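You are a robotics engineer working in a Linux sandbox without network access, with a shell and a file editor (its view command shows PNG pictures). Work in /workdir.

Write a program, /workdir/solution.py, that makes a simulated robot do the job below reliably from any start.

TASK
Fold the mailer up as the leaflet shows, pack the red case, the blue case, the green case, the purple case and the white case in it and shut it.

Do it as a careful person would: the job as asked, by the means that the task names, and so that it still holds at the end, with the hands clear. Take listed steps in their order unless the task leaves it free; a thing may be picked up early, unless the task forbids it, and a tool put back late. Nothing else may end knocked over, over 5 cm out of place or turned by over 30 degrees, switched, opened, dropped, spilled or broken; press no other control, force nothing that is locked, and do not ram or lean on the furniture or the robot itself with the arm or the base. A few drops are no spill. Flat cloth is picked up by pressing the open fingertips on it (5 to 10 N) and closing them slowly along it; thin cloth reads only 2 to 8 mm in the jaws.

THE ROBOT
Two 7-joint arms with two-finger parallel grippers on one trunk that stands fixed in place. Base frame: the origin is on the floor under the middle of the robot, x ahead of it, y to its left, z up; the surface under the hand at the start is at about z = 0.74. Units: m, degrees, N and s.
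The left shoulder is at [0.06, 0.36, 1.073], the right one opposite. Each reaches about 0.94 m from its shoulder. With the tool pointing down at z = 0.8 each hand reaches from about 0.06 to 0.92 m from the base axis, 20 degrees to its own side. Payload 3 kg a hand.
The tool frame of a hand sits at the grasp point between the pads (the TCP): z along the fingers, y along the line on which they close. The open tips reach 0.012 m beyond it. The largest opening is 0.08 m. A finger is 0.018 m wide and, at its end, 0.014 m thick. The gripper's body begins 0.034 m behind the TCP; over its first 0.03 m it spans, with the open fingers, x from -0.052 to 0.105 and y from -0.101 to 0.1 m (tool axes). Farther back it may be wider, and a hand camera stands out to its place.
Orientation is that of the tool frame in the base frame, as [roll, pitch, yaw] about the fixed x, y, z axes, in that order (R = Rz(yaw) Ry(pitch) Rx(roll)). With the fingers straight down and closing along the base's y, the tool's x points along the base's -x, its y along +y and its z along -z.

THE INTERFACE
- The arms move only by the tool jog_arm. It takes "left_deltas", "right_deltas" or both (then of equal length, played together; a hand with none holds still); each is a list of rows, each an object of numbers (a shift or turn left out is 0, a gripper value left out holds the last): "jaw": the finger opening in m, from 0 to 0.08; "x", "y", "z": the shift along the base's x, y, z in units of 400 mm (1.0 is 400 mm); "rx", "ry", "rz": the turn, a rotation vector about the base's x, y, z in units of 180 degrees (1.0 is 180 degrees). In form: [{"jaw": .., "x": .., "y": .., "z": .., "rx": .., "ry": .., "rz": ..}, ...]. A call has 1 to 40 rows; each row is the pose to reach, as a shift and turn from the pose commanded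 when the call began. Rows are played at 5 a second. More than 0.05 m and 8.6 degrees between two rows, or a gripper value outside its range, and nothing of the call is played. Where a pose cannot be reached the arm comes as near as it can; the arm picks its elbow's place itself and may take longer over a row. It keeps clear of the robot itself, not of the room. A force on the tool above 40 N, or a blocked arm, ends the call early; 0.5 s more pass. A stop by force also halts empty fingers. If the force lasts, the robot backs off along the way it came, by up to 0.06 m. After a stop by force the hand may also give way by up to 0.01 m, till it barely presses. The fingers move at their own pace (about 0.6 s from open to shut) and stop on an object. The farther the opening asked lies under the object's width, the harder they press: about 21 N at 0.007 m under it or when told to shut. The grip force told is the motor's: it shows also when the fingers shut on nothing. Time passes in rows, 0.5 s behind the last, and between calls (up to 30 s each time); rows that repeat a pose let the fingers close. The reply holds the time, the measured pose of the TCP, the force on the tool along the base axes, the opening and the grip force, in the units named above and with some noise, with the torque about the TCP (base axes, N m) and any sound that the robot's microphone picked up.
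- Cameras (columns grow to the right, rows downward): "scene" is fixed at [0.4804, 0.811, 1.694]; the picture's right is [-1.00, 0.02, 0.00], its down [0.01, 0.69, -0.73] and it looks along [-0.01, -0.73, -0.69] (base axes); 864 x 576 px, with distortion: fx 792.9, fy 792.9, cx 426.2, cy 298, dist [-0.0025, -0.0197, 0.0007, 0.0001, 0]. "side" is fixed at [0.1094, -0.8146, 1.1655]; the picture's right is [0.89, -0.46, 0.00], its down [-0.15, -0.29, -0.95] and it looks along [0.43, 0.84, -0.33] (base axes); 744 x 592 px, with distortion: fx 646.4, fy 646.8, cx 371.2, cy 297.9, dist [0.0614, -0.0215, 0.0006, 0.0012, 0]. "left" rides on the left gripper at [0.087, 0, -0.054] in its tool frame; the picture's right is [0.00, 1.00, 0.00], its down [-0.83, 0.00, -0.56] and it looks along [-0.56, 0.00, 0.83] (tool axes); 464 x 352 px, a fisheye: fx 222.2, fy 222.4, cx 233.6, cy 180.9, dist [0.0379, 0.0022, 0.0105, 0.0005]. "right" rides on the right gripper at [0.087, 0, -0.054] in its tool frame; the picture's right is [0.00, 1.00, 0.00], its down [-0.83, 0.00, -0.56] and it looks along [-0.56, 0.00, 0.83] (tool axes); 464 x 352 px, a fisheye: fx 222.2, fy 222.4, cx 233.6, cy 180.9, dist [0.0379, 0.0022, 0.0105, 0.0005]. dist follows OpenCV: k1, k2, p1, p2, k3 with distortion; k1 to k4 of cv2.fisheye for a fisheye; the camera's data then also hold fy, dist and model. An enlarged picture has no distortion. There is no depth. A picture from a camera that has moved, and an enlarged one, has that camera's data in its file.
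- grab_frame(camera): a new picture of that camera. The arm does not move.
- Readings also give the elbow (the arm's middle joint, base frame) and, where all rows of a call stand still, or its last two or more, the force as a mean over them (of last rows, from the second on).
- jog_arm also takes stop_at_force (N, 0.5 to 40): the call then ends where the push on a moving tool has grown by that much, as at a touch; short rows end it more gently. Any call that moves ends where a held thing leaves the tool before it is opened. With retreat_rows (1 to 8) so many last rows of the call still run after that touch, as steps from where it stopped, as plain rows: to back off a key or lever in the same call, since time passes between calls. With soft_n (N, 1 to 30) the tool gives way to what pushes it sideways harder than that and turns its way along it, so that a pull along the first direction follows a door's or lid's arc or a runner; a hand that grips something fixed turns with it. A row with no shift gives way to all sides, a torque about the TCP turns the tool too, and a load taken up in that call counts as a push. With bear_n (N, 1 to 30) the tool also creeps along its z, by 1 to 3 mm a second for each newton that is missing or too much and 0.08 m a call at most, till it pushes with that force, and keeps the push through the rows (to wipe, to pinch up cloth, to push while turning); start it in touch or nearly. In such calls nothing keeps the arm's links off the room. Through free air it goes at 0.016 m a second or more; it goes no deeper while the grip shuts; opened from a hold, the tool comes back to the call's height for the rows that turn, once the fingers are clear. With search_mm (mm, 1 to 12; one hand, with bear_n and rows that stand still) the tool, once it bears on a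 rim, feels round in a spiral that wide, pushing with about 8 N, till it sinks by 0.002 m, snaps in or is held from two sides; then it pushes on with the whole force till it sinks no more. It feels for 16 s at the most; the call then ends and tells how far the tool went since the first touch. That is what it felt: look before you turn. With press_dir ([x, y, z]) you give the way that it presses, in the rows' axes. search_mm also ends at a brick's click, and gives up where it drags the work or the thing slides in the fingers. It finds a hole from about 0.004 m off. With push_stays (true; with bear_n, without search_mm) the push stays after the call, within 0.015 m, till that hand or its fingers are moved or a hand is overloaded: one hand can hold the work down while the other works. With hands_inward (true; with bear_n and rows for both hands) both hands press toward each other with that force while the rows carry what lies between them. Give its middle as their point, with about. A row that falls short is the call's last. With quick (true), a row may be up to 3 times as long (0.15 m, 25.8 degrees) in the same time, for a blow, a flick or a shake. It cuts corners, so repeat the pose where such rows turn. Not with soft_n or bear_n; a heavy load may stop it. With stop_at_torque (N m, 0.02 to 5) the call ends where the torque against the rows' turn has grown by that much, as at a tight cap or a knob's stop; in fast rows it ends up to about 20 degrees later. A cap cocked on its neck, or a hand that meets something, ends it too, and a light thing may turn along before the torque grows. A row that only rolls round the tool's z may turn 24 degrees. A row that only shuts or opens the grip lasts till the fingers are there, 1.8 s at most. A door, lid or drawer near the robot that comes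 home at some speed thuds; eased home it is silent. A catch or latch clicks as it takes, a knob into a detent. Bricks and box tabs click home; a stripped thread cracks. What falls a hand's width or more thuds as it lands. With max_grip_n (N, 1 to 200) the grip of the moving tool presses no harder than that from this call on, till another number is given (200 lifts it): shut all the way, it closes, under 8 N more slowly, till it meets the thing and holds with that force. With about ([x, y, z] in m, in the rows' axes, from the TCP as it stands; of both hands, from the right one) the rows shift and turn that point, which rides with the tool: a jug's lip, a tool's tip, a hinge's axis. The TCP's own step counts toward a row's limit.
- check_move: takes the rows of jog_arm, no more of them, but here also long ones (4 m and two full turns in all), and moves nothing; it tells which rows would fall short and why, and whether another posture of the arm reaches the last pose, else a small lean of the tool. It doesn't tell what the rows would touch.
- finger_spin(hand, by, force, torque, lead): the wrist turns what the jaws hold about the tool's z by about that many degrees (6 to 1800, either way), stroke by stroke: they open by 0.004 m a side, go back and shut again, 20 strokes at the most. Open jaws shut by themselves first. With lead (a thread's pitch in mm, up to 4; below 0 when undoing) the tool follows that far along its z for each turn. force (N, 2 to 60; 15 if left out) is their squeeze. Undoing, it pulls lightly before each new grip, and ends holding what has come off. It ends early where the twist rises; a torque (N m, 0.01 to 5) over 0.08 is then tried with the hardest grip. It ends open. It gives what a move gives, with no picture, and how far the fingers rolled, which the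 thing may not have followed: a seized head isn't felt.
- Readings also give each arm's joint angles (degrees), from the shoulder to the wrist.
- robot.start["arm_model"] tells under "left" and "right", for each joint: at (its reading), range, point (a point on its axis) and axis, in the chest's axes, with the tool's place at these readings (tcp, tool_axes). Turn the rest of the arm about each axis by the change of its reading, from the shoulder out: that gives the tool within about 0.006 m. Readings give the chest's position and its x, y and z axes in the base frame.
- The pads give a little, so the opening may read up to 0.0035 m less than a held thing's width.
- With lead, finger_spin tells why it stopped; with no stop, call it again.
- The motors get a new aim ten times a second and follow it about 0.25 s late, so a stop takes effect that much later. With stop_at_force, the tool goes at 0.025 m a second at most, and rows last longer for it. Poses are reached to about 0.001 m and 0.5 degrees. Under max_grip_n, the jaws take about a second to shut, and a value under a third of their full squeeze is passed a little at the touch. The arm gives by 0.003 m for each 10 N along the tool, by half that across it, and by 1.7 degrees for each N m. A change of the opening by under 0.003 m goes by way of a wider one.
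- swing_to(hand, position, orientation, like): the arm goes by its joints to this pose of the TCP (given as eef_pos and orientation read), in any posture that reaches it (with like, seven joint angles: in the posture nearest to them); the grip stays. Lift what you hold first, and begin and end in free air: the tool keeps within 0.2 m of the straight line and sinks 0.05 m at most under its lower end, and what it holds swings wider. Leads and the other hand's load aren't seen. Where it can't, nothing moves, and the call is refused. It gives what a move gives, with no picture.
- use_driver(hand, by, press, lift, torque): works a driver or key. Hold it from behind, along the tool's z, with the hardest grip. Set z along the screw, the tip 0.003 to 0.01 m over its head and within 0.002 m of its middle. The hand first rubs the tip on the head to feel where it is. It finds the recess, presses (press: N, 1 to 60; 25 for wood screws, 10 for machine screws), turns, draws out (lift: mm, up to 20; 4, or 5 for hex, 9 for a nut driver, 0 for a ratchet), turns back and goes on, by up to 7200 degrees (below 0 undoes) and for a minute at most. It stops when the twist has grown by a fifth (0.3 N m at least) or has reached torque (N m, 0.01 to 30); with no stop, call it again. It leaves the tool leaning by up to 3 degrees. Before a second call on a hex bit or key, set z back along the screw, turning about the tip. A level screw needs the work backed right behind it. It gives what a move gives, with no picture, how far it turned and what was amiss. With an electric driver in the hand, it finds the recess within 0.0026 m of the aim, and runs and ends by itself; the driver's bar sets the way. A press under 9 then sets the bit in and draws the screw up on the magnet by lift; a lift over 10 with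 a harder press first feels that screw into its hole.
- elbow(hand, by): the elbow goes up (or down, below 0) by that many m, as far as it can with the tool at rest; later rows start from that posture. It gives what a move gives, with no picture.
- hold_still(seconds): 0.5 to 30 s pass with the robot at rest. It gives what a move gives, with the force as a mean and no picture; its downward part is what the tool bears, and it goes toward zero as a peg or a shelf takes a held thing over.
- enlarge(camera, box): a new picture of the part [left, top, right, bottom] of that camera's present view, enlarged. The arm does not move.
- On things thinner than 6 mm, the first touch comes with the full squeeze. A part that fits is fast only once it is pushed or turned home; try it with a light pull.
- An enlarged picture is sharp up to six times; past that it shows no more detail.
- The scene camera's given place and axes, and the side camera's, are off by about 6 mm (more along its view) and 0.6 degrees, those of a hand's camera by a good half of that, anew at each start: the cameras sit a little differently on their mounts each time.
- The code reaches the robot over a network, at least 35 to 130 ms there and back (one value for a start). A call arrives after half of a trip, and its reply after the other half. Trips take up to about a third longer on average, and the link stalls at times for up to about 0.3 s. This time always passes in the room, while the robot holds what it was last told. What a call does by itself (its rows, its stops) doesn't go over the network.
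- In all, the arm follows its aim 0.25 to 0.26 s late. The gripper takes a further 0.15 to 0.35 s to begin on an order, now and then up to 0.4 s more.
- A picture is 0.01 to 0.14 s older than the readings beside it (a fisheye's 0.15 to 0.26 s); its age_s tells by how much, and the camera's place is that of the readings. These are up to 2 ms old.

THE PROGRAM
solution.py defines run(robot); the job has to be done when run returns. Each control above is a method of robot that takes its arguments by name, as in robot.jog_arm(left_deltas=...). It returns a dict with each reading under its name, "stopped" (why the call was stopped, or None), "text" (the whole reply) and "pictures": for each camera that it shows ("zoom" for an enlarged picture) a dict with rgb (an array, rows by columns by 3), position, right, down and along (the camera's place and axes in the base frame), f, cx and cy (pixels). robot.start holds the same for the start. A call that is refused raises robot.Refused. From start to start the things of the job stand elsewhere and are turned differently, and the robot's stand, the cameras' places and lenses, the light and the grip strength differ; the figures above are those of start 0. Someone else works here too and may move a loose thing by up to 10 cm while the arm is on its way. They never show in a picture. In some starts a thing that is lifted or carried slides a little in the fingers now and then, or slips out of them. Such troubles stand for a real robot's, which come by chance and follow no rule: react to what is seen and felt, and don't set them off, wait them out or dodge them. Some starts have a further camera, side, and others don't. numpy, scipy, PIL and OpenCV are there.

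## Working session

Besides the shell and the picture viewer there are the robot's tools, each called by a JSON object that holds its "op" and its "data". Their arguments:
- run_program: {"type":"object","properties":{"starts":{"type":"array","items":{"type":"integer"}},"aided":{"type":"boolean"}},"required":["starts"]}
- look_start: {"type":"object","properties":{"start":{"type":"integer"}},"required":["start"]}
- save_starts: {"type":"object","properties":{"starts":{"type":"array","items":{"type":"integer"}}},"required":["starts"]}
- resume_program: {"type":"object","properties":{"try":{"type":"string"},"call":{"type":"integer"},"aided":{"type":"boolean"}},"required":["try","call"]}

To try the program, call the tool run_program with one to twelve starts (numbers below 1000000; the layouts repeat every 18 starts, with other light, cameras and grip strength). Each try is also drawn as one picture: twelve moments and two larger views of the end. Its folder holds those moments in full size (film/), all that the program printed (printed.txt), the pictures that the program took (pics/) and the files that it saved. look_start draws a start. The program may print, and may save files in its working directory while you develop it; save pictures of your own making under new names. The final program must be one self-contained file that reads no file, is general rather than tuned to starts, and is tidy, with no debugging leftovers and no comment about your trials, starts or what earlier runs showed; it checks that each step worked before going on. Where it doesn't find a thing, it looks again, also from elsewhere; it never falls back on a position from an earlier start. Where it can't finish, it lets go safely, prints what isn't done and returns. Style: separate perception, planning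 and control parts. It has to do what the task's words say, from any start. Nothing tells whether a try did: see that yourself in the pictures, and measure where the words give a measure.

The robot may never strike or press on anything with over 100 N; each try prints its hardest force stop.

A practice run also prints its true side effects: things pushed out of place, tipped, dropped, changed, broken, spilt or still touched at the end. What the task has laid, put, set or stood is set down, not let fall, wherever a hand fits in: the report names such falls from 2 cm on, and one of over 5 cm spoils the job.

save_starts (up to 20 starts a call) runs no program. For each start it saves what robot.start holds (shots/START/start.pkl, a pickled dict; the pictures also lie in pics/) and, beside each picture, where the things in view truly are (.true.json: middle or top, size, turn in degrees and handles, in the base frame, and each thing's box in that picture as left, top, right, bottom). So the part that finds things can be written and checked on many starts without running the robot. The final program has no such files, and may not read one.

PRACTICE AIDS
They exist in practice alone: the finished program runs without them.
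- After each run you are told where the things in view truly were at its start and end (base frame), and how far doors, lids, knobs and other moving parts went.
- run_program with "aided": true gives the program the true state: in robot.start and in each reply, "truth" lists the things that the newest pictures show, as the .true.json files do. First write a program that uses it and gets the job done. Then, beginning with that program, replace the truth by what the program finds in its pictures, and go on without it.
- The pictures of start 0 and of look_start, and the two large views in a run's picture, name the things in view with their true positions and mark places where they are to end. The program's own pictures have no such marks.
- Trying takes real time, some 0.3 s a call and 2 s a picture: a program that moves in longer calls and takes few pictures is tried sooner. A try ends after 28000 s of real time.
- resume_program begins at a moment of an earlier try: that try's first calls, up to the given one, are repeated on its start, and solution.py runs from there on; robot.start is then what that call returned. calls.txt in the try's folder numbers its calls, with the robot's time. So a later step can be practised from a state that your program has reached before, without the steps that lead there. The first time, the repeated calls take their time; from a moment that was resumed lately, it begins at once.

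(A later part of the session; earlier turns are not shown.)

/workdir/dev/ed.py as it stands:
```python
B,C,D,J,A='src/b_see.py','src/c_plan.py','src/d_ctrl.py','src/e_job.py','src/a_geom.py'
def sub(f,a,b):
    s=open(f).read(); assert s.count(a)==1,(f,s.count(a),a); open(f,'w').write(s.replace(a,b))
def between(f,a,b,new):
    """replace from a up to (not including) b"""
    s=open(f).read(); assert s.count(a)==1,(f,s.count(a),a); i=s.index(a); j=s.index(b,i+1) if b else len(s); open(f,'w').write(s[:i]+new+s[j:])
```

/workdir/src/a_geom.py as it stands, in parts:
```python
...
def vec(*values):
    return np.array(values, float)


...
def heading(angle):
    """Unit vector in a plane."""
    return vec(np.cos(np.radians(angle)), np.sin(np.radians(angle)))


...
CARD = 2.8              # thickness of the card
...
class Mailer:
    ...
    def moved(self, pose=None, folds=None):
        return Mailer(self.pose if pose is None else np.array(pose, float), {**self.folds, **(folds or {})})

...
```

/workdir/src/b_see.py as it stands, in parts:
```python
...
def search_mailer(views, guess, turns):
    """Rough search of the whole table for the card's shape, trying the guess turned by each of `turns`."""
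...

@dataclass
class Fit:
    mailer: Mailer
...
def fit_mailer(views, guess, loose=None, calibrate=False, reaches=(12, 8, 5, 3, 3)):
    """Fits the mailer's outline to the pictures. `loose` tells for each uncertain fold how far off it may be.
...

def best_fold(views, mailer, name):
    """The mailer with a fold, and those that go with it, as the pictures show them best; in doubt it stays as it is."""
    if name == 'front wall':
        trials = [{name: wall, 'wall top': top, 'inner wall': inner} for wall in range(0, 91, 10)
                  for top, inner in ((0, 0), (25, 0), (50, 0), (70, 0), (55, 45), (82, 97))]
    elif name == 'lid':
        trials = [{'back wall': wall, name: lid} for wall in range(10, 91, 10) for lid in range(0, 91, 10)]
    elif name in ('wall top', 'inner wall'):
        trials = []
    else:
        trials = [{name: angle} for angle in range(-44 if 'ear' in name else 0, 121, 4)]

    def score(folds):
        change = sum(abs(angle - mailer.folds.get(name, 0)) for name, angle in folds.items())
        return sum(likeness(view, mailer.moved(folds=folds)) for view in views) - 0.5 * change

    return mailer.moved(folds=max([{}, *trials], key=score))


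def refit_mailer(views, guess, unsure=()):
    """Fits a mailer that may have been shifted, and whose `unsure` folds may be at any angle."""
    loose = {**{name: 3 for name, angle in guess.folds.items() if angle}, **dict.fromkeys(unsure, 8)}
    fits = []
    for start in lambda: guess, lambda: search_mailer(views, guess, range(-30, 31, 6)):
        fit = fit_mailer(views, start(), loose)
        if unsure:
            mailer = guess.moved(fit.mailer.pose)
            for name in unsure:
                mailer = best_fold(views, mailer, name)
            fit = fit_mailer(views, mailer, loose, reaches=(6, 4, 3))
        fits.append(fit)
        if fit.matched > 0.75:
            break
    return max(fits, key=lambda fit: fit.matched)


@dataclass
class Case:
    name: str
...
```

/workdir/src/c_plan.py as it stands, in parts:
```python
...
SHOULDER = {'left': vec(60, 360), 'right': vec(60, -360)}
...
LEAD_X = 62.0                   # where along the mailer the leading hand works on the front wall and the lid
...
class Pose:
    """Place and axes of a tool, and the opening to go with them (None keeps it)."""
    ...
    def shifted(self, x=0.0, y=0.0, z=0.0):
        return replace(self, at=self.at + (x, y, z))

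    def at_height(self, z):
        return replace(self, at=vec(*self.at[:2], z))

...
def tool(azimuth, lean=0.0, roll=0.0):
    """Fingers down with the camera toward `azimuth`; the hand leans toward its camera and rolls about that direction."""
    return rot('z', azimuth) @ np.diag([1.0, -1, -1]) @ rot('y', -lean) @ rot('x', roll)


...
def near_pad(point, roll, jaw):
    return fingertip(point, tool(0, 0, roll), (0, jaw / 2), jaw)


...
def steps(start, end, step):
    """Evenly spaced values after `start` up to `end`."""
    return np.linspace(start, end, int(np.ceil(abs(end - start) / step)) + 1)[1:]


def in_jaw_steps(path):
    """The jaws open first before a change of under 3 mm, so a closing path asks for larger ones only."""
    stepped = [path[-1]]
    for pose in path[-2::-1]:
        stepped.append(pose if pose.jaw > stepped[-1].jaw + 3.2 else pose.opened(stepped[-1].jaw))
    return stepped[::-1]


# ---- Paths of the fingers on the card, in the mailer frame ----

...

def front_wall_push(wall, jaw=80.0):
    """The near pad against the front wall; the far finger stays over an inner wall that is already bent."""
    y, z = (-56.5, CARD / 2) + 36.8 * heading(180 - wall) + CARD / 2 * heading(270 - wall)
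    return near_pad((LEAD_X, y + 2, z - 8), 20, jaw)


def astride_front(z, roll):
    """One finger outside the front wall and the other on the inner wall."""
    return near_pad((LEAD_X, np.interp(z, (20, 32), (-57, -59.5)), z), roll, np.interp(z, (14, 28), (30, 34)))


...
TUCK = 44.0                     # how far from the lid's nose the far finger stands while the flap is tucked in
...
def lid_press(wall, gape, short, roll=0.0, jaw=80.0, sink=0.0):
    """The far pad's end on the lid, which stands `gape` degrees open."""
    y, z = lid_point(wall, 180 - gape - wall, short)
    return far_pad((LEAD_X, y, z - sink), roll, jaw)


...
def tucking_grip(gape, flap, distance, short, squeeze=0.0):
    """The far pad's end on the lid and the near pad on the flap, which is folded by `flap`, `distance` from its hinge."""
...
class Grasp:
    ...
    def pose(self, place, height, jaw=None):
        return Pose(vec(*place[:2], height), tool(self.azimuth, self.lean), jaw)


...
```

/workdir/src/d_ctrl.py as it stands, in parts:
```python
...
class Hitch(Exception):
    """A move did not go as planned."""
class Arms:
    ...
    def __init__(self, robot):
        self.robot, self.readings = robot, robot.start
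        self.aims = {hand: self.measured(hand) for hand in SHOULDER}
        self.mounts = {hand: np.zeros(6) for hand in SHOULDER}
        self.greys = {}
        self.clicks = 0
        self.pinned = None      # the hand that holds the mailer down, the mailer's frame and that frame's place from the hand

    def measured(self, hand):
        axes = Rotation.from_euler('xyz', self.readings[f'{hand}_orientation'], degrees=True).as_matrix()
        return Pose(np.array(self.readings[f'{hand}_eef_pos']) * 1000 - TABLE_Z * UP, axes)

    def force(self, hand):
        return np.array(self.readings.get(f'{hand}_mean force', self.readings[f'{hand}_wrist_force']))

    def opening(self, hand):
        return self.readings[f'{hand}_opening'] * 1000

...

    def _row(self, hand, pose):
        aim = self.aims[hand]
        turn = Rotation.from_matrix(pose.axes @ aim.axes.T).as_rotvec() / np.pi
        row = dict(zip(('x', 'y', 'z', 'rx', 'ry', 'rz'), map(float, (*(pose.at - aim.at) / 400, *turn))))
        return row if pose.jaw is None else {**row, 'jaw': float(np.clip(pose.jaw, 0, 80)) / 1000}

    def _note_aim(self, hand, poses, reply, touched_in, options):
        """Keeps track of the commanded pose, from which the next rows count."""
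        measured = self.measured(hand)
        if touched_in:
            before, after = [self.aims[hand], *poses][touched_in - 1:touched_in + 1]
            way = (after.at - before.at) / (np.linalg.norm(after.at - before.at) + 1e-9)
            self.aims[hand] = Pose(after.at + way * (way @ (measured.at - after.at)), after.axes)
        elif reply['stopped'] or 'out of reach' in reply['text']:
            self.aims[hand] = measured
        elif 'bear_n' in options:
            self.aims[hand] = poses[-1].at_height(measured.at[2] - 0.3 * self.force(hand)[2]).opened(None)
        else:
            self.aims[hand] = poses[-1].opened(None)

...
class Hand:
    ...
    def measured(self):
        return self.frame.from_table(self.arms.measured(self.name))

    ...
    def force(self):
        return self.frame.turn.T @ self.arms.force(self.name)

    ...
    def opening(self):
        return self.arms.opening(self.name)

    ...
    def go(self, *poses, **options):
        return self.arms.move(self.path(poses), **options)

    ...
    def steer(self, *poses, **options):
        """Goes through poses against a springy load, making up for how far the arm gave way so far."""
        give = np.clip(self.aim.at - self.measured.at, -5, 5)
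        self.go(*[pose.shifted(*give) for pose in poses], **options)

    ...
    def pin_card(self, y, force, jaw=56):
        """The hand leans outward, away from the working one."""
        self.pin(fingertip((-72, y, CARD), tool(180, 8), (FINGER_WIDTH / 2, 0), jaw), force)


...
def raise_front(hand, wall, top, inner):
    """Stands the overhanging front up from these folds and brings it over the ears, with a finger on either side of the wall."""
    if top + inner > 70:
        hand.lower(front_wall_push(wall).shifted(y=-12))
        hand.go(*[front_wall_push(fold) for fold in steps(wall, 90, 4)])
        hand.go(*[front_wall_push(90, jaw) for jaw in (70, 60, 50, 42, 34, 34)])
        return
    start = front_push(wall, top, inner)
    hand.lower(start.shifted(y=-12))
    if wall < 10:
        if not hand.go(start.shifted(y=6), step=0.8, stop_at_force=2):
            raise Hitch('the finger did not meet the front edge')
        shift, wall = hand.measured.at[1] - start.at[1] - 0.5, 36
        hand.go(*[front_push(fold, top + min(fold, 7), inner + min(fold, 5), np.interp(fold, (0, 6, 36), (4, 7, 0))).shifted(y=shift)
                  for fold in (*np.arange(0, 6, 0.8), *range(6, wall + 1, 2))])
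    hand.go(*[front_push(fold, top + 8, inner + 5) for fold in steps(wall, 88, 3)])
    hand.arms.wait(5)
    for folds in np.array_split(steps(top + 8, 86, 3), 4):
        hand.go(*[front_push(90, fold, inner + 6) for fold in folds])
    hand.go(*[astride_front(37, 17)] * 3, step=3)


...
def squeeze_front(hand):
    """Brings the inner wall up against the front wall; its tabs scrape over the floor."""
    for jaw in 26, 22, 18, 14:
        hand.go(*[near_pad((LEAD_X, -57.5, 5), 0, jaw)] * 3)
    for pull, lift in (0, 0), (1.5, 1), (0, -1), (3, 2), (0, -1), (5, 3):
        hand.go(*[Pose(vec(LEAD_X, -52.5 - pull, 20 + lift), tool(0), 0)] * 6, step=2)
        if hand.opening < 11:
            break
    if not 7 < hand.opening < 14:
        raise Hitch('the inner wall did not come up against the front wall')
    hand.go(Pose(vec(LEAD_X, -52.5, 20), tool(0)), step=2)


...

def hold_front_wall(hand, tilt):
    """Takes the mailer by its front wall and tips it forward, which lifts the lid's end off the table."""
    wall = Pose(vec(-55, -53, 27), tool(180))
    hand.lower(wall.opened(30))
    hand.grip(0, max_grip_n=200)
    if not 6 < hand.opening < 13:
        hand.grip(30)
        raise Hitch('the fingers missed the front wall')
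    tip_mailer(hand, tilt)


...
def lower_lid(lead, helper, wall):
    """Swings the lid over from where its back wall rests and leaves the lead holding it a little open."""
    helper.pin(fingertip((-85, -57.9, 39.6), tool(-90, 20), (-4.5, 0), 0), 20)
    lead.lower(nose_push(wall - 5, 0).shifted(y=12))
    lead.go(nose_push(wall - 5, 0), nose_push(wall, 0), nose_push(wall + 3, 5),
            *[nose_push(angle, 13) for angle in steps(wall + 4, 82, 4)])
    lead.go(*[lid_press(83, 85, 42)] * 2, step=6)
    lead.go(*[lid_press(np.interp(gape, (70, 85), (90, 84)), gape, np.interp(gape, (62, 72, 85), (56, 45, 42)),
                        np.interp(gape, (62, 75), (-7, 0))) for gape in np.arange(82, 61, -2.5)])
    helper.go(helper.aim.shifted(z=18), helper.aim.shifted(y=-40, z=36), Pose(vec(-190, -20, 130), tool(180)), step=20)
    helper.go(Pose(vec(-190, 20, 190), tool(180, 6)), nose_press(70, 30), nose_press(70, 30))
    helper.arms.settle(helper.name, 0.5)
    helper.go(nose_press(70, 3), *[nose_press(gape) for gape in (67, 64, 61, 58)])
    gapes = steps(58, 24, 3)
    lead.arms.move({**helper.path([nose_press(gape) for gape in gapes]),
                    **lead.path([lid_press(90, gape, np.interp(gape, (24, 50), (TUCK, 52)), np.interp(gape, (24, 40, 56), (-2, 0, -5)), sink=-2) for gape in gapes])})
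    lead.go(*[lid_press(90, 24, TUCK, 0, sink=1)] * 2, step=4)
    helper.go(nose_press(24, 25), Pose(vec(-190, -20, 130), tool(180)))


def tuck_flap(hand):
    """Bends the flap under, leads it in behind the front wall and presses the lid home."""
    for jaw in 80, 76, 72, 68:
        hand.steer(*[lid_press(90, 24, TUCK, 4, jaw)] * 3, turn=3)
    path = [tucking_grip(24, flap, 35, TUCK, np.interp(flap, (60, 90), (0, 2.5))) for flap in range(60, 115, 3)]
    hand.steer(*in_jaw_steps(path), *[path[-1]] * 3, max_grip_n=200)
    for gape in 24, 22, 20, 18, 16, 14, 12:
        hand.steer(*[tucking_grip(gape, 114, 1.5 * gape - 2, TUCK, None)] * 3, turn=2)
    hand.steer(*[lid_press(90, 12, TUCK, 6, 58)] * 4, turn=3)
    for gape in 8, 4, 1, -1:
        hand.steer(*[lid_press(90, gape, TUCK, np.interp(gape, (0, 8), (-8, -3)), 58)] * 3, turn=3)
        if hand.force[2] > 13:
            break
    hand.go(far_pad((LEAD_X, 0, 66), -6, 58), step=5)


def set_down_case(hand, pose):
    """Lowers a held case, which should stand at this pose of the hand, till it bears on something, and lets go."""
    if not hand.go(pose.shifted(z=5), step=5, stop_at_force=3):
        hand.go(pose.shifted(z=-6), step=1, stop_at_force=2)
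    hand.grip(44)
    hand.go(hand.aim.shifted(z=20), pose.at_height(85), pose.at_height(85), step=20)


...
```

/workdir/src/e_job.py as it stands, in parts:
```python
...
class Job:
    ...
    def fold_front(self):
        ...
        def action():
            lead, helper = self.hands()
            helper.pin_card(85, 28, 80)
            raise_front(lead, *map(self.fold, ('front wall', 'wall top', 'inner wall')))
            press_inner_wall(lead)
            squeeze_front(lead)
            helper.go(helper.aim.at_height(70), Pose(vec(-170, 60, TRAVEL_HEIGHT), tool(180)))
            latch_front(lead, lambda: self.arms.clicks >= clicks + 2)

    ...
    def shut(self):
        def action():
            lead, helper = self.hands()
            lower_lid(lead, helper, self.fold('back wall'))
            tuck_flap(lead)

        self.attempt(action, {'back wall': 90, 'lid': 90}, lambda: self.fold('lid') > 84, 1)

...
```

```bash
cd /workdir; python3 - <<'E'
exec(open('dev/ed.py').read())
# jaw filter
sub(D,"""        self.greys = {}
""","""        self.jaws = {hand: self.opening(hand) for hand in SHOULDER}     # as last ordered
        self.greys = {}
""")
between(D,"    def _row(self, hand, pose):","    def _note_aim",'''    def _row(self, hand, pose):
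        """A row of jog_arm. Small changes of the opening are left out, since the jaws would open wide for them."""
        aim = self.aims[hand]
        turn = Rotation.from_matrix(pose.axes @ aim.axes.T).as_rotvec() / np.pi
        row = dict(zip(('x', 'y', 'z', 'rx', 'ry', 'rz'), map(float, (*(pose.at - aim.at) / 400, *turn))))
        if pose.jaw is not None and abs(pose.jaw - self.jaws[hand]) > 3.2:
            self.jaws[hand] = float(np.clip(pose.jaw, 0, 80))
            row['jaw'] = self.jaws[hand] / 1000
        return row

''')
sub(D,'''        measured = self.measured(hand)
        if touched_in:''','''        measured = self.measured(hand)
        if reply['stopped'] and self.readings[f'{hand}_grasp_force'] < 12:
            self.jaws[hand] = self.opening(hand)
        if touched_in:''')
between(C,"def in_jaw_steps","# ---- Paths of the fingers","")
between(D,'    for jaw in 80, 76, 72, 68:','def set_down_case','''    hand.steer(*[lid_press(90, 24, TUCK, 4, 70, 1)] * 3, turn=3)
    path = [tucking_grip(24, flap, 35, TUCK, np.interp(flap, (60, 90), (0, 2.5))) for flap in range(57, 118, 3)]
    hand.steer(*path, *[path[-1]] * 3, max_grip_n=200)
    for gape in 24, 22, 20, 18, 16, 14, 12:
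        hand.steer(*[tucking_grip(gape, 114, 1.5 * gape - 2, TUCK, None)] * 3, turn=2)
        if hand.force[2] > 16:
            return False
    hand.steer(*[lid_press(90, 12, TUCK, 6, 58)] * 4, turn=3)
    for gape in 8, 4, 0:
        hand.steer(*[lid_press(90, gape, TUCK, -1, 58)] * 3, turn=3)
        if hand.force[2] > 14:
            return gape == 0
    return True


''')
sub(D,"    lead.go(*[lid_press(90, 24, TUCK, 0, sink=1)] * 2, step=4)\n","    lead.go(*[lid_press(90, 24, TUCK, 2, jaw, -3) for jaw in (75, 70, 70, 70)])\n    lead.steer(*[lid_press(90, 24, TUCK, 4, 70, 1)] * 2, step=2)\n")
sub(J,"""            tuck_flap(lead)
""","""            tuck_flap(lead)
            lead.go(lead.aim.shifted(z=25), step=5)
""")
# front
sub(D,"""        hand.go(*[front_wall_push(fold) for fold in steps(wall, 90, 4)])
        hand.go(*[front_wall_push(90, jaw) for jaw in (70, 60, 50, 42, 34, 34)])
""","""        hand.go(*[front_wall_push(fold) for fold in (*steps(wall, 86, 2), 86, 86)])
""")
between(C,"def front_wall_push","def astride_front",'''def front_wall_push(wall):
    """The near pad against the front wall; the far finger stays over an inner wall that is already bent."""
    y, z = (-56.5, CARD / 2) + 36.8 * heading(180 - wall) + CARD / 2 * heading(270 - wall)
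    return near_pad((LEAD_X, y + 2, z - 8), np.interp(wall, (60, 86), (28, 15)), np.interp(wall, (60, 80), (62, 34)))


''')
between(D,"    for pull, lift in","def hold_front_wall",'''    for pull, lift in (0, 0), (2, 0), (0, 1), (4, 1), (0, 0), (6, 2):
        hand.go(*[Pose(vec(LEAD_X, -52.5 - pull, 17.5 + lift), tool(0), 0)] * 6, step=2)
        if hand.opening < 11:
            break
    if not 7 < hand.opening < 14:
        raise Hitch('the inner wall did not come up against the front wall')


def latch_front(hand, latched):
    """Eases the grip and slides down the squeezed walls till their tabs click into the floor."""
    wall = Pose(vec(LEAD_X, -52.5, 17.5), tool(0))
    for grip, z in (14, 15), (14, 13), (11, 12), (11, 11), (8, 10), (8, 9), (6, 9), (14, 7):
        hand.go(*[wall.at_height(z)] * 3, step=1, max_grip_n=grip)
        if latched() or hand.force[2] > 26:
            break
    hand.go(wall, step=3)
    hand.grip(24, max_grip_n=200)
    hand.go(*[Pose(vec(LEAD_X, -28, 22), tool(0), 80)] * 3, step=8)


''')
sub(J,"helper.pin_card(85, 28, 80)","helper.pin_card(85, 26, 80)")
# lid hypotheses
between(B,"def refit_mailer","@dataclass\nclass Case",'''def refit_mailer(views, guess, unsure=()):
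    """Fits a mailer that may have been shifted, and whose `unsure` folds may be at any angle."""
    loose = {**{name: 3 for name, angle in guess.folds.items() if angle}, **dict.fromkeys(unsure, 8)}
    shapes = [guess] + [guess.moved(folds=folds) for folds in OPEN_LIDS if 'lid' in unsure]
    fits = []
    for search, shape in itertools.product((False, True), shapes):
        fit = fit_mailer(views, search_mailer(views, shape, range(-30, 31, 6)) if search else shape, loose)
        if unsure:
            mailer = shape.moved(fit.mailer.pose)
            for name in unsure:
                mailer = best_fold(views, mailer, name)
            fit = fit_mailer(views, mailer, loose, reaches=(6, 4, 3))
        fits.append(fit)
        if fit.matched > 0.8:
            break
    return max(fits, key=lambda fit: fit.matched)


''')
sub(B,"def best_fold(","OPEN_LIDS = [{'back wall': 50, 'lid': 38}, {'back wall': 26, 'lid': 2}]      # where a lid that is let go springs back to\n\n\ndef best_fold(")
sub(B,"    elif name in ('wall top', 'inner wall'):","    elif name in ('wall top', 'inner wall') or name == 'back wall' and mailer.folds.get('lid'):")
E
cat dev/vw.py | head -30
```

```text
from load import *
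def views(run):
    d=glob.glob('/workdir/runs/'+run+'*')[0]; return pickle.load(open(d+'/views.pkl','rb'))
def mk(e): return View(e['hand'],e['pic'],e['opening'],e['mount'],e['grey'])
TN={'front wall':'front wall','wall top':'wall top','inner wall':'inner wall','back wall':'back wall','lid':'lid','flap':'lid flap'}
for _s,_w in ((1,'right'),(-1,'left')):
    TN.update({f'side{_s:+}':_w+' side',f'front ear{_s:+}':_w+' front ear',f'back ear{_s:+}':_w+' back ear',f'wing{_s:+}':_w+' lid wing'})
def true(e):
    T=e['T']; m=T['mailer']; return Mailer(vec(*np.array(m['centre'][:2])*1000,m['yaw']),{k:T['mailer '+v]['now'] for k,v in TN.items() if 'mailer '+v in T})
if __name__=='__main__':
    V=views(sys.argv[1]); ns=[int(x) for x in sys.argv[2:]]
    if not ns: print([(e['n'],e['hand'][0]) for e in V])
    else: mont([e['pic']['rgb'] for e in V if e['n'] in ns],2 if len(ns)<5 else 3,'../v/m.png',1.5 if len(ns)<3 else 1.2 if len(ns)<5 else 1)
```

```bash
cd /workdir && wc -l src/* && cat src/a_geom* src/b_see*
```

```text
  150 src/a_geom.py
  414 src/b_see.py
  354 src/c_plan.py
  468 src/d_ctrl.py
  322 src/e_job.py
 1708 total
"""Folds a card mailer, packs five cases in it and shuts it.

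Units are mm, degrees and N. The table frame is the robot's base frame lifted to the table top. The mailer frame has its
origin under the middle of the mailer's floor, x along its length and y toward its lid.
"""
import itertools
import re
from contextlib import suppress
from dataclasses import dataclass, field, replace
from functools import partial

import cv2
import numpy as np
from scipy import ndimage
from scipy.spatial.transform import Rotation

# ======================================================================================================================
# Geometry
# ======================================================================================================================

TABLE_Z = 740.0
UP = np.array([0.0, 0.0, 1.0])
AXES = {'x': (1, 0, 0), 'y': (0, 1, 0), 'z': (0, 0, 1)}


def vec(*values):
    return np.array(values, float)


def rot(axis, angle):
    """Rotation matrix about a named or given unit axis."""
    x, y, z = AXES[axis] if isinstance(axis, str) else axis
    cross = np.array([[0, -z, y], [z, 0, -x], [-y, x, 0]], float)
    angle = np.radians(angle)
    return np.eye(3) + np.sin(angle) * cross + (1 - np.cos(angle)) * cross @ cross


def heading(angle):
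    """Unit vector in a plane."""
    return vec(np.cos(np.radians(angle)), np.sin(np.radians(angle)))


def bearing(v):
    return np.degrees(np.arctan2(v[1], v[0]))


def wrap(angle, period=360.0):
    return (angle + period / 2) % period - period / 2


def rectangle(x0, x1, y0, y1):
    return np.array([(x0, y0), (x1, y0), (x1, y1), (x0, y1)], float)


def mirrored(half):
    """A polygon that is symmetric in x, from one of its halves."""
    return np.array(half + [(-x, y) for x, y in half[::-1]], float)


def placed(points, pose):
    """Points of a plane moved to the pose (x, y, yaw)."""
    return np.asarray(points, float) @ rot('z', pose[2])[:2, :2].T + pose[:2]


def at_height(points, z):
    points = np.asarray(points, float)
    return np.concatenate([points, np.full(points.shape[:-1] + (1,), float(z))], -1)


# ======================================================================================================================
# What is known of the things
# ======================================================================================================================

CARD = 2.8              # thickness of the card
CASE_WIDTH, CASE_HEIGHT = 37.0, 26.0
CASES = ('red', 'blue', 'green', 'purple', 'white')


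@dataclass
class Panel:
    """A stiff piece of the blank, drawn flat. It folds up about its hinge; `out` points from the hinge into the panel."""
    parent: str
    hinge: tuple
    out: tuple
    outline: np.ndarray

    def rim(self, spacing=5.0):
        """Points along the outline, and the outline's direction at each."""
        points, directions = [], []
        for a, b in zip(self.outline, np.roll(self.outline, -1, 0)):
            length = np.linalg.norm(b - a)
            count = max(1, round(length / spacing))
            points += [a + (b - a) * (k + 0.5) / count for k in range(count)]
            directions += [(b - a) / length] * count
        return np.array(points), np.array(directions)


def blank_panels():
    panels = {
        'floor': Panel('', (0, 0), (0, 1), rectangle(-96.5, 96.5, -56.5, 56.5)),
        'front wall': Panel('floor', (0, -56.5), (0, -1), rectangle(-98.5, 98.5, -93.3, -56.5)),
        'wall top': Panel('front wall', (0, -93.3), (0, -1), rectangle(-94.5, 94.5, -100.5, -93.3)),
        'inner wall': Panel('wall top', (0, -100.5), (0, -1),
                            mirrored([(94.5, -100.5), (92, -135.5), (70, -135.5), (70, -138.5), (36, -138.5), (36, -135.5)])),
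        'back wall': Panel('floor', (0, 56.5), (0, 1), rectangle(-96.5, 96.5, 56.5, 94)),
        'lid': Panel('back wall', (0, 94), (0, 1), rectangle(-93.5, 93.5, 94, 197.3)),
        'flap': Panel('lid', (0, 197.3), (0, 1), mirrored([(88, 197.3), (76.5, 225.3)])),
    }
    front_ear = [(100, -53.5), (132.4, -53.5), (132.4, -81), (122.5, -100.7), (100, -100.7)]
    back_ear = [(100, 53.5), (132, 53.5), (132, 78), (122.5, 97.4), (100, 97.4)]
    wing = [(93.5, 100), (102.5, 104), (109, 111), (116, 121), (122, 132), (122, 179), (93.5, 190)]
    for s in (1, -1):
        flip = vec(s, 1)
        side = f'side{s:+}'
        panels[side] = Panel('floor', (96.5 * s, 0), (s, 0), rectangle(96.5, 134, -53.5, 53.5) * flip)
        panels[f'front ear{s:+}'] = Panel(side, (0, -53.5), (0, -1), front_ear * flip)
        panels[f'back ear{s:+}'] = Panel(side, (0, 53.5), (0, 1), back_ear * flip)
        panels[f'wing{s:+}'] = Panel('lid', (91.8 * s, 0), (s, 0), wing * flip)
    return panels


PANELS = blank_panels()


@dataclass
class Mailer:
    """Where the mailer lies (x, y, yaw) and how far its panels are folded."""
    pose: np.ndarray
    folds: dict = field(default_factory=dict)

    def moved(self, pose=None, folds=None):
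        return Mailer(self.pose if pose is None else np.array(pose, float), {**self.folds, **(folds or {})})

    def frames(self):
        """For each panel, the turn and shift that take its flat drawing into the table frame."""
        frames = {'': (rot('z', self.pose[2]), vec(self.pose[0], self.pose[1], 0))}
        for name, panel in PANELS.items():
            turn, shift = frames[panel.parent]
            if self.folds.get(name):
                fold = rot((panel.out[1], -panel.out[0], 0), self.folds[name])
                pivot = vec(*panel.hinge, CARD / 2)
                turn, shift = turn @ fold, shift + turn @ (pivot - fold @ pivot)
            frames[name] = turn, shift
        return frames

    def faces(self):
        """For each panel, the corners of its lower and upper face in the table frame."""
        frames = self.frames()
        return {name: [at_height(panel.outline, z) @ frames[name][0].T + frames[name][1] for z in (0, CARD)]
                for name, panel in PANELS.items()}


# ======================================================================================================================
# Perception
# ======================================================================================================================

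def sample(image, pixels, border=0.0):
    """Values of an image at the given (column, row) places."""
    pixels = np.asarray(pixels, np.float32)
    grid = pixels.reshape(-1, pixels.shape[-2], 2)
    values = cv2.remap(image, grid, None, cv2.INTER_LINEAR, borderMode=cv2.BORDER_CONSTANT, borderValue=(border,) * 3)
    return values.reshape(pixels.shape[:-1] + image.shape[2:])


class View:
    """One picture of a hand camera, with the camera's place in the table frame."""

    def __init__(self, hand, picture, opening, mount, grey=None):
        self.hand, self.picture, self.mount = hand, picture, mount
        self.place = np.array(picture['position']) * 1000 - TABLE_Z * UP
        self.axes = np.array([picture[key] for key in ('right', 'down', 'along')]).T
        self.rgb = picture['rgb'].astype(np.float32)
        self.clear = self._clear_of_hand(opening)
        self.balance(self._commonest_grey() if grey is None else grey)

    def balance(self, grey):
        """Takes the camera's colour cast out; `grey` is the table's colour."""
        self.grey = grey
        self.colour = self.rgb / grey.astype(np.float32)
        red, green, blue = np.moveaxis(self.colour, -1, 0)
        self.light = (red + green + blue) / 3
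        self.brown = (red - blue) / (self.light + 20)
        self.shade = np.log(cv2.GaussianBlur(self.light, (0, 0), 0.7) + 10)
        self.card = (self.brown > 0.2) & (green > blue) & (green > 0.6 * red) & (red > green)

    def _commonest_grey(self):
        rgb = cv2.blur(self.rgb, (3, 3))[self.clear]
        tint = np.log(rgb[:, [0, 2]] + 1) - np.log(rgb[:, [1]] + 1)
        pale = (rgb.min(1) > 60) & (rgb.max(1) < 250) & (abs(tint[:, 0] - tint[:, 1]) < 0.25) & (abs(tint).max(1) < 0.2)
        red, blue = np.exp(np.median(tint[pale], 0)) if pale.any() else (1, 1)
        return vec(red, 1, blue)

    def _pixels(self, local):
        """Fisheye projection of points in the camera's axes."""
        picture = self.picture
        radius = np.hypot(local[..., 0], local[..., 1]) + 1e-9
        angle = np.arctan2(radius, local[..., 2])
        scale = angle * np.polyval([*picture['dist'][::-1], 1], np.minimum(angle, 1.5) ** 2) / radius
        return local[..., :2] * scale[..., None] * (picture['f'], picture['fy']) + (picture['cx'], picture['cy'])

    def project(self, points, mount=None):
        """Pixels of points in the table frame. The mount is the camera's shift and turn from its given place."""
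        mount = self.mount if mount is None else mount
        turn = Rotation.from_rotvec(mount[3:], degrees=True).as_matrix()
        return self._pixels(((points - self.place) @ self.axes - mount[:3]) @ turn)

    def _clear_of_hand(self, opening):
        """Pixels that show the room rather than the lens's rim, the fingers or the gripper's body."""
        rows, columns = np.indices(self.rgb.shape[:2])
        right, down = (columns - self.picture['cx']) / self.picture['f'], (rows - self.picture['cy']) / self.picture['f']
        clear = ((np.hypot(right, down) < 1.02) & (down < 0.66 - 0.24 * right ** 2)).astype(np.uint8)
        to_camera = np.array([(0, 1, 0), (-0.827, 0, -0.563), (-0.563, 0, 0.827)]).T
        share = np.linspace(0, 1, 12)[:, None, None, None]
        for s in (1, -1):
            for section in [(-2, 14), (17, 14), (-2, -10), (19, -10)], [(-2, -8), (20, -4), (0, -36), (42, -36)]:
                corners = np.array([(x, s * (opening / 2 + y), z) for x in (-12, 12) for y, z in section])
                points = (corners[:, None] * share + corners[None] * (1 - share)).reshape(-1, 3)
                pixels = self._pixels((points - (87, 0, -54)) @ to_camera)
                cv2.fillConvexPoly(clear, cv2.convexHull(pixels.astype(np.int32)), 0)
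        return ndimage.binary_erosion(clear, iterations=3)

    def shows(self, pixels):
        return sample(self.clear.astype(np.float32), pixels) > 0.99

    def silhouette(self, mailer, zoom=2):
        """Mask of the mailer as this camera would see it, `zoom` times finer than the picture."""
        mask = np.zeros(np.multiply(self.clear.shape, zoom), np.uint8)
        share = np.linspace(0, 1, 8, endpoint=False)[None, :, None]
        for lower, upper in mailer.faces().values():
            rings = [(face[:, None] * (1 - share) + np.roll(face, -1, 0)[:, None] * share).reshape(-1, 3) for face in (lower, upper)]
            lower, upper = np.round(((self.project(np.array(rings)) + 0.5) * zoom - 0.5) * 8).astype(np.int32)
            strips = np.stack([lower, np.roll(lower, -1, 0), np.roll(upper, -1, 0), upper], 1)
            for polygons in [lower], [upper], strips[::2], strips[1::2]:
                cv2.fillPoly(mask, list(polygons), 1, shift=3)
        return mask


class Grid:
    """A top view of a part of the table: rows go along x, columns along y."""

    def __init__(self, low, high, cell):
        self.low, self.cell = np.array(low, float), cell
        self.shape = tuple(np.ceil((np.array(high) - self.low) / cell).astype(int))
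        self.points = np.moveaxis(np.mgrid[:self.shape[0], :self.shape[1]], 0, -1) * cell + self.low

    def mask(self, polygons):
        mask = np.zeros(self.shape, np.uint8)
        for polygon in polygons:
            cv2.fillPoly(mask, [np.round((polygon[:, :2] - self.low)[:, ::-1] / self.cell * 8).astype(np.int32)], 1, shift=3)
        return mask.astype(bool)

    def value(self, image, points):
        return ndimage.map_coordinates(image, np.moveaxis((points - self.low) / self.cell, -1, 0), order=1, mode='nearest')


def search_mailer(views, guess, turns):
    """Rough search of the whole table for the card's shape, trying the guess turned by each of `turns`."""
    grid = Grid((150, -600), (1100, 600), 4.0)
    seen = []
    for view in views:
        pixels = view.project(at_height(grid.points, CARD))
        seen.append((view, pixels, (sample(view.card.astype(np.float32), pixels) - 0.5) * view.shows(pixels)))
    best = -np.inf, guess
    for turn in turns:
        trial = guess.moved(guess.pose + (0, 0, turn))
        score = 0
        for view, pixels, evidence in seen:
            if trial.folds:
                shape = sample(view.silhouette(trial, 1), pixels).astype(np.float32)
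            else:
                shape = grid.mask([faces[0] for faces in trial.faces().values()]).astype(np.float32)
            template = 2 * shape - cv2.dilate(shape, np.ones((13, 13)))
            score = score + np.fft.irfft2(np.fft.rfft2(evidence) * np.conj(np.fft.rfft2(template)), grid.shape)
        peak = np.unravel_index(np.argmax(score), grid.shape)
        if score[peak] > best[0]:
            shift = wrap(np.array(peak), np.array(grid.shape)) * grid.cell
            best = score[peak], trial.moved(trial.pose + (*shift, 0))
    return best[1]


class Rims:
    """Points along the edges of both faces of all panels."""

    def __init__(self):
        self.parts = {}
        for name, panel in PANELS.items():
            points, directions = panel.rim()
            self.parts[name] = np.concatenate([[at_height(points + step * directions, z) for step in (0, 1)] for z in (0, CARD)], 1)
        self.owner = np.concatenate([[name] * part.shape[1] for name, part in self.parts.items()])

    def of(self, mailer):
        """The points in the table frame, and as many again 1 mm farther along their edges."""
        frames = mailer.frames()
        return np.concatenate([part @ frames[name][0].T + frames[name][1] for name, part in self.parts.items()], 1)


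RIMS = Rims()


def match_edges(view, mailer, reach):
    """Pairs the points on the mailer's expected outline with the card's edge in the picture, up to `reach` pixels off.

    Returns the points' numbers, the outline's normals, the edge's pixels, and how many points should have shown."""
    pixels, ahead = view.project(RIMS.of(mailer))
    along = (ahead - pixels) / (np.linalg.norm(ahead - pixels, axis=1, keepdims=True) + 1e-9)
    normals = along[:, ::-1] * (1, -1)
    mask = view.silhouette(mailer)

    def covered(offsets):
        return sample(mask, (pixels[:, None] + normals[:, None] * np.array(offsets)[:, None] + 0.5) * 2 - 0.5) > 0

    normals[covered([1.0])[:, 0]] *= -1
    inner, outer = covered([-0.8, -2.5]), covered([0.9, 2, 3.5, 5])
    offsets = np.arange(-reach - 2, reach + 2.1, 0.5)
    lines = pixels[:, None] + normals[:, None] * offsets[:, None]
    usable = np.flatnonzero(inner.all(1) & ~outer.any(1) & view.shows(lines[:, abs(offsets) < 4]).all(1))
    if not len(usable):
        return usable, normals[usable], pixels[usable], 0
    lines, normals = lines[usable], normals[usable]
    brown = sum(sample(view.brown, lines + along[usable, None] * k) for k in (-1, 0, 1)) / 3
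    drop = -ndimage.gaussian_filter1d(brown, 1.5, axis=1, order=1)
    inside, outside = np.roll(brown, 4, 1), np.roll(brown, -4, 1)
    good = (inside > 0.2) & (inside < 0.95) & (abs(outside) < 0.2) & (abs(offsets) <= reach) & view.shows(lines)
    merit = np.where(good, drop * (1 - 0.5 * (offsets / reach) ** 2), 0)
    rows, peak = np.arange(len(usable)), np.clip(merit.argmax(1), 1, len(offsets) - 2)
    before, top, after = (drop[rows, peak + k] for k in (-1, 0, 1))
    fine = np.clip((after - before) / (2 * np.maximum(2 * top - before - after, 1e-6)), -1, 1)
    edges = lines[rows, peak] + normals * fine[:, None] * 0.5
    found = merit[rows, peak] > 0.015
    return usable[found], normals[found], edges[found], len(usable)


@dataclass
class Fit:
    mailer: Mailer
    mounts: dict
    matched: float          # share of the expected outline that was found in its place
    spread: np.ndarray      # standard deviations of x, y and yaw


def fit_mailer(views, guess, loose=None, calibrate=False, reaches=(12, 8, 5, 3, 3)):
    """Fits the mailer's outline to the pictures. `loose` tells for each uncertain fold how far off it may be.

    With `calibrate`, the cameras' mounts are fitted too."""
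    loose = loose or {}
    hands = sorted({view.hand for view in views}) if calibrate else []
    mounts = {view.hand: view.mount for view in views}
    prior = np.concatenate([guess.pose, [guess.folds.get(name, 0) for name in loose], np.zeros(6 * len(hands)), [-0.3]])
    leeway = np.concatenate([[30, 30, 15], list(loose.values()), *[[3.5, 3.5, 4, 0.35, 0.35, 0.35]] * len(hands), [0.1]])

    def unpack(x):
        fitted = x[3 + len(loose):-1].reshape(-1, 6)
        return guess.moved(x[:3], dict(zip(loose, x[3:]))), {**mounts, **dict(zip(hands, fitted))}

    def misfit(x, matches):
        mailer, mount = unpack(x)
        points = RIMS.of(mailer)[0]
        return np.concatenate([((view.project(points[index], mount[view.hand]) - edges) * normals).sum(1) + x[-1]
                               for view, (index, normals, edges, _) in zip(views, matches)])

    x = prior.copy()
    for reach in reaches:
        mailer, mount = unpack(x)
        for view in views:
            view.mount = mount[view.hand]
        matches = [match_edges(view, mailer, reach) for view in views]
        errors = misfit(x, matches)
        slopes = np.stack([(misfit(x + 0.01 * step, matches) - errors) / 0.01 for step in np.eye(len(x))], 1)
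        step = np.zeros(len(x))
        for width in np.geomspace(reach, reach / 4, 5):
            weights = 0.3 / (1 + ((errors + slopes @ step) / width) ** 2) ** 2
            normal = slopes.T * weights @ slopes + np.diag(leeway ** -2.0)
            step = -np.linalg.solve(normal, slopes.T * weights @ errors + (x - prior) / leeway ** 2)
        x = x + step
    expected = sum(match[3] for match in matches)
    errors = misfit(x, matches)
    return Fit(*unpack(x), (abs(errors) < 1.5).sum() / max(expected, 30), np.sqrt(np.diag(np.linalg.inv(normal))[:3]))


def likeness(view, mailer):
    """How well the mailer's outline covers the card in a picture, and its raised rims lie on edges."""
    points = RIMS.of(mailer)
    pixels, ahead = view.project(points[:, points[0, :, 2] > 8]) if points[0, :, 2].max() > 8 else view.project(points[:, :1])
    normals = (ahead - pixels)[:, ::-1] * (1, -1) / (np.linalg.norm(ahead - pixels, axis=1, keepdims=True) + 1e-9)
    across = sample(view.shade, pixels[:, None] + normals[:, None] * np.arange(-2, 3)[:, None])
    contrast = np.minimum(abs(across[:, 2:] - across[:, :-2]).max(1), 0.3)
    return ((view.card - 0.5) * view.clear * view.silhouette(mailer, 1)).sum() + 8 * (contrast - 0.13) @ view.shows(pixels)


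OPEN_LIDS = [{'back wall': 50, 'lid': 38}, {'back wall': 26, 'lid': 2}]      # where a lid that is let go springs back to


def best_fold(views, mailer, name):
    """The mailer with a fold, and those that go with it, as the pictures show them best; in doubt it stays as it is."""
    if name == 'front wall':
        trials = [{name: wall, 'wall top': top, 'inner wall': inner} for wall in range(0, 91, 10)
                  for top, inner in ((0, 0), (25, 0), (50, 0), (70, 0), (55, 45), (82, 97))]
    elif name == 'lid':
        trials = [{'back wall': wall, name: lid} for wall in range(10, 91, 10) for lid in range(0, 91, 10)]
    elif name in ('wall top', 'inner wall') or name == 'back wall' and mailer.folds.get('lid'):
        trials = []
    else:
        trials = [{name: angle} for angle in range(-44 if 'ear' in name else 0, 121, 4)]

    def score(folds):
        change = sum(abs(angle - mailer.folds.get(name, 0)) for name, angle in folds.items())
        return sum(likeness(view, mailer.moved(folds=folds)) for view in views) - 0.5 * change

    return mailer.moved(folds=max([{}, *trials], key=score))


def refit_mailer(views, guess, unsure=()):
    """Fits a mailer that may have been shifted, and whose `unsure` folds may be at any angle."""
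    loose = {**{name: 3 for name, angle in guess.folds.items() if angle}, **dict.fromkeys(unsure, 8)}
    shapes = [guess] + [guess.moved(folds=folds) for folds in OPEN_LIDS if 'lid' in unsure]
    fits = []
    for search, shape in itertools.product((False, True), shapes):
        fit = fit_mailer(views, search_mailer(views, shape, range(-30, 31, 6)) if search else shape, loose)
        if unsure:
            mailer = shape.moved(fit.mailer.pose)
            for name in unsure:
                mailer = best_fold(views, mailer, name)
            fit = fit_mailer(views, mailer, loose, reaches=(6, 4, 3))
        fits.append(fit)
        if fit.matched > 0.8:
            break
    return max(fits, key=lambda fit: fit.matched)


@dataclass
class Case:
    name: str
    pose: np.ndarray        # x, y and the yaw of one of its sides
    merit: float = 0.0

    def outline(self):
        half = CASE_WIDTH / 2
        return placed(rectangle(-half, half, -half, half), self.pose)


def has_tint(colour, name):
    """Pixels of the named case's hue."""
    red, green, blue = np.moveaxis(colour + 4, -1, 0)
    if name == 'red':
        return (red > 1.7 * green) & (red > 1.5 * blue) & (blue > 0.75 * green)
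    if name == 'blue':
        return (blue > 1.4 * green) & (blue > 1.45 * red) & (green > 0.85 * red)
    if name == 'green':
        return (green > 1.4 * red) & (green > 1.15 * blue)
    if name == 'purple':
        return (blue > 1.35 * green) & (red > 1.18 * green) & (blue > red)
    return (np.ptp(colour, axis=-1) < 0.22 * green) & (green > 45)


class TopView:
    """A picture redrawn from above at the height of the cases' tops."""

    def __init__(self, view, grid, top):
        pixels = view.project(at_height(grid.points, top))
        self.grid, self.colour, self.shown = grid, sample(view.colour, pixels), view.shows(pixels)
        rays = at_height(grid.points, top) - view.place
        self.grain = (rays ** 2).sum(-1) / abs(rays[..., 2]) / view.picture['f']

    def ring_score(self, name):
        """How well each cell matches the gold ring in the middle of the named case's top."""
        red, green, blue = np.moveaxis(self.colour, -1, 0)
        gold = np.ascontiguousarray({'white': red - blue, 'green': red}.get(name, green))
        half, span = round(11 / self.grid.cell), round(28 / self.grid.cell) | 1
        radius = np.hypot(*np.mgrid[-half:half + 1, -half:half + 1]) * self.grid.cell
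        blur = 0.5 + 0.8 * min(self.grain[self.shown].mean(), 1.8) if self.shown.any() else 1
        template = np.exp(-0.5 * ((radius - 5.6) / blur) ** 2).astype(np.float32)
        match = np.pad(cv2.matchTemplate(gold, template, cv2.TM_CCOEFF_NORMED), half)
        tinted = cv2.blur((has_tint(self.colour, name) & self.shown).astype(np.float32), (span, span))
        return np.clip(match, 0, 1) * np.clip(2.5 * tinted - 0.4, 0, 1) * self.shown

    def square(self, centre):
        """The yaw of a case's top round a centre, and how clearly its sides show (0 to 1)."""
        yaws = np.arange(-45, 45)
        side = np.stack(np.meshgrid(np.arange(14, 22.1, 0.5), np.arange(-13, 14), indexing='ij'), -1)
        points = np.array([[placed(side, (*centre, yaw + quarter)) for quarter in (0, 90, 180, 270)] for yaw in yaws])
        profile = sample(np.log(self.colour + 10), (points - self.grid.low)[..., ::-1] / self.grid.cell).mean(3)
        steps = np.linalg.norm(profile[:, :, 3:] - profile[:, :, :-3], axis=-1).max(2)
        strength = ndimage.gaussian_filter1d(np.sqrt(steps).sum(1), 2, mode='wrap')
        return yaws[strength.argmax()], min(1.0, 4 * (1 - strength.min() / (strength.max() + 1e-9)))


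def measure_case(view, name, place, top):
    """The case near a place in one picture, and the picture's grain there in mm."""
    above = TopView(view, Grid(place - 36, place + 36, 0.5), top)
    score = above.ring_score(name) * (np.linalg.norm(above.grid.points - place, axis=-1) < 10)
    centre = above.grid.points[np.unravel_index(score.argmax(), score.shape)] if score.any() else place
    yaw, clearness = above.square(centre)
    return Case(name, vec(*centre, yaw), score.max() * clearness), above.grain.mean()


def least_merit(name, grain):
    """Coarse pictures mislead more easily, and printed paper can pass for the white case."""
    return np.interp(grain, (1, 1.5), (0.68, 0.79)) if name == 'white' else np.interp(grain, (2.5, 3.5), (0.55, 0.68))


def find_cases(views, names, centre, reach, top=CASE_HEIGHT):
    """Those of the named cases that show within reach of a place."""
    grid = Grid(centre - reach - 20, centre + reach + 20, 1.25)
    tops = [TopView(view, grid, top) for view in views]
    found = {}
    for name in names:
        votes = sum(ndimage.maximum_filter(above.ring_score(name), 3) ** 4 for above in tops)
        votes = ndimage.gaussian_filter(votes, 1)
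        peaks = (votes == ndimage.maximum_filter(votes, 25)) & (votes > 0.03)
        best = 0.0
        for place in grid.points[peaks][np.argsort(-votes[peaks])[:3]]:
            sightings = [(case, grain) for case, grain in (measure_case(view, name, place, top) for view in views)
                         if case.merit > least_merit(name, grain)]
            trust = sum(case.merit ** 2 for case, _ in sightings)
            if trust > best:
                best, found[name] = trust, max(sightings, key=lambda pair: pair[0].merit ** 2 / pair[1])[0]
    return found


@dataclass
class Table:
    grid: Grid
    free: np.ndarray        # cells of bare table, or under the mailer or a case
    edge: np.ndarray        # a point of the near edge, and the bearing from there into the table

    def depth(self, points):
        """How far points lie behind the near edge."""
        return (points - self.edge[:2]) @ heading(self.edge[2])


def map_table(views, mailer, cases):
    """Finds the bare table as the smooth grey region round the mailer, and its near edge."""
    grid = Grid((200, -600), (1100, 600), 3.0)
    blank = grid.mask([faces[0] for faces in mailer.faces().values()])
    away = ndimage.distance_transform_edt(~blank) * grid.cell
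    seeds = (away > 9) & (away < 40) & (grid.points[..., 0] > mailer.pose[0])
    free = np.zeros(grid.shape, bool)
    for view in views:
        shade = np.log(cv2.GaussianBlur(view.colour, (0, 0), 0.8) + 10)
        slope = np.hypot(*np.gradient(shade.mean(2)))
        labels, count = ndimage.label(ndimage.binary_opening((slope < 0.035) & (np.ptp(shade, axis=2) < 0.17) & view.clear))
        pixels = view.project(at_height(grid.points, 0))
        regions = ndimage.map_coordinates(labels, np.moveaxis(pixels[..., ::-1], -1, 0), order=0)
        seeded = np.bincount(regions[seeds], minlength=count + 1) > 40
        free |= seeded[regions] & (regions > 0)

    columns = np.flatnonzero(free.sum(0) > 5)
    if not len(columns):
        return None
    nearest = grid.points[free[:, columns].argmax(0), columns]

    def support(angle):
        depths = nearest @ heading(angle)
        votes = (abs(depths[:, None] - depths) < 4).sum(1) - (depths < depths[:, None] - 15).sum(1)
        return votes.max(), -abs(angle), depths[votes.argmax()], angle

    votes, _, depth, angle = max(support(angle) for angle in np.arange(-12, 12.1, 0.5))
    if votes < 30:
        return None
    table = Table(grid, free, vec(*heading(angle) * (depth - 6), angle))
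    loose = blank | grid.mask([case.outline() for case in cases])
    free |= ndimage.distance_transform_edt(~loose) * grid.cell < 8
    table.free = ndimage.binary_closing(free, iterations=5) & (table.depth(grid.points) > 0)
    return table
```

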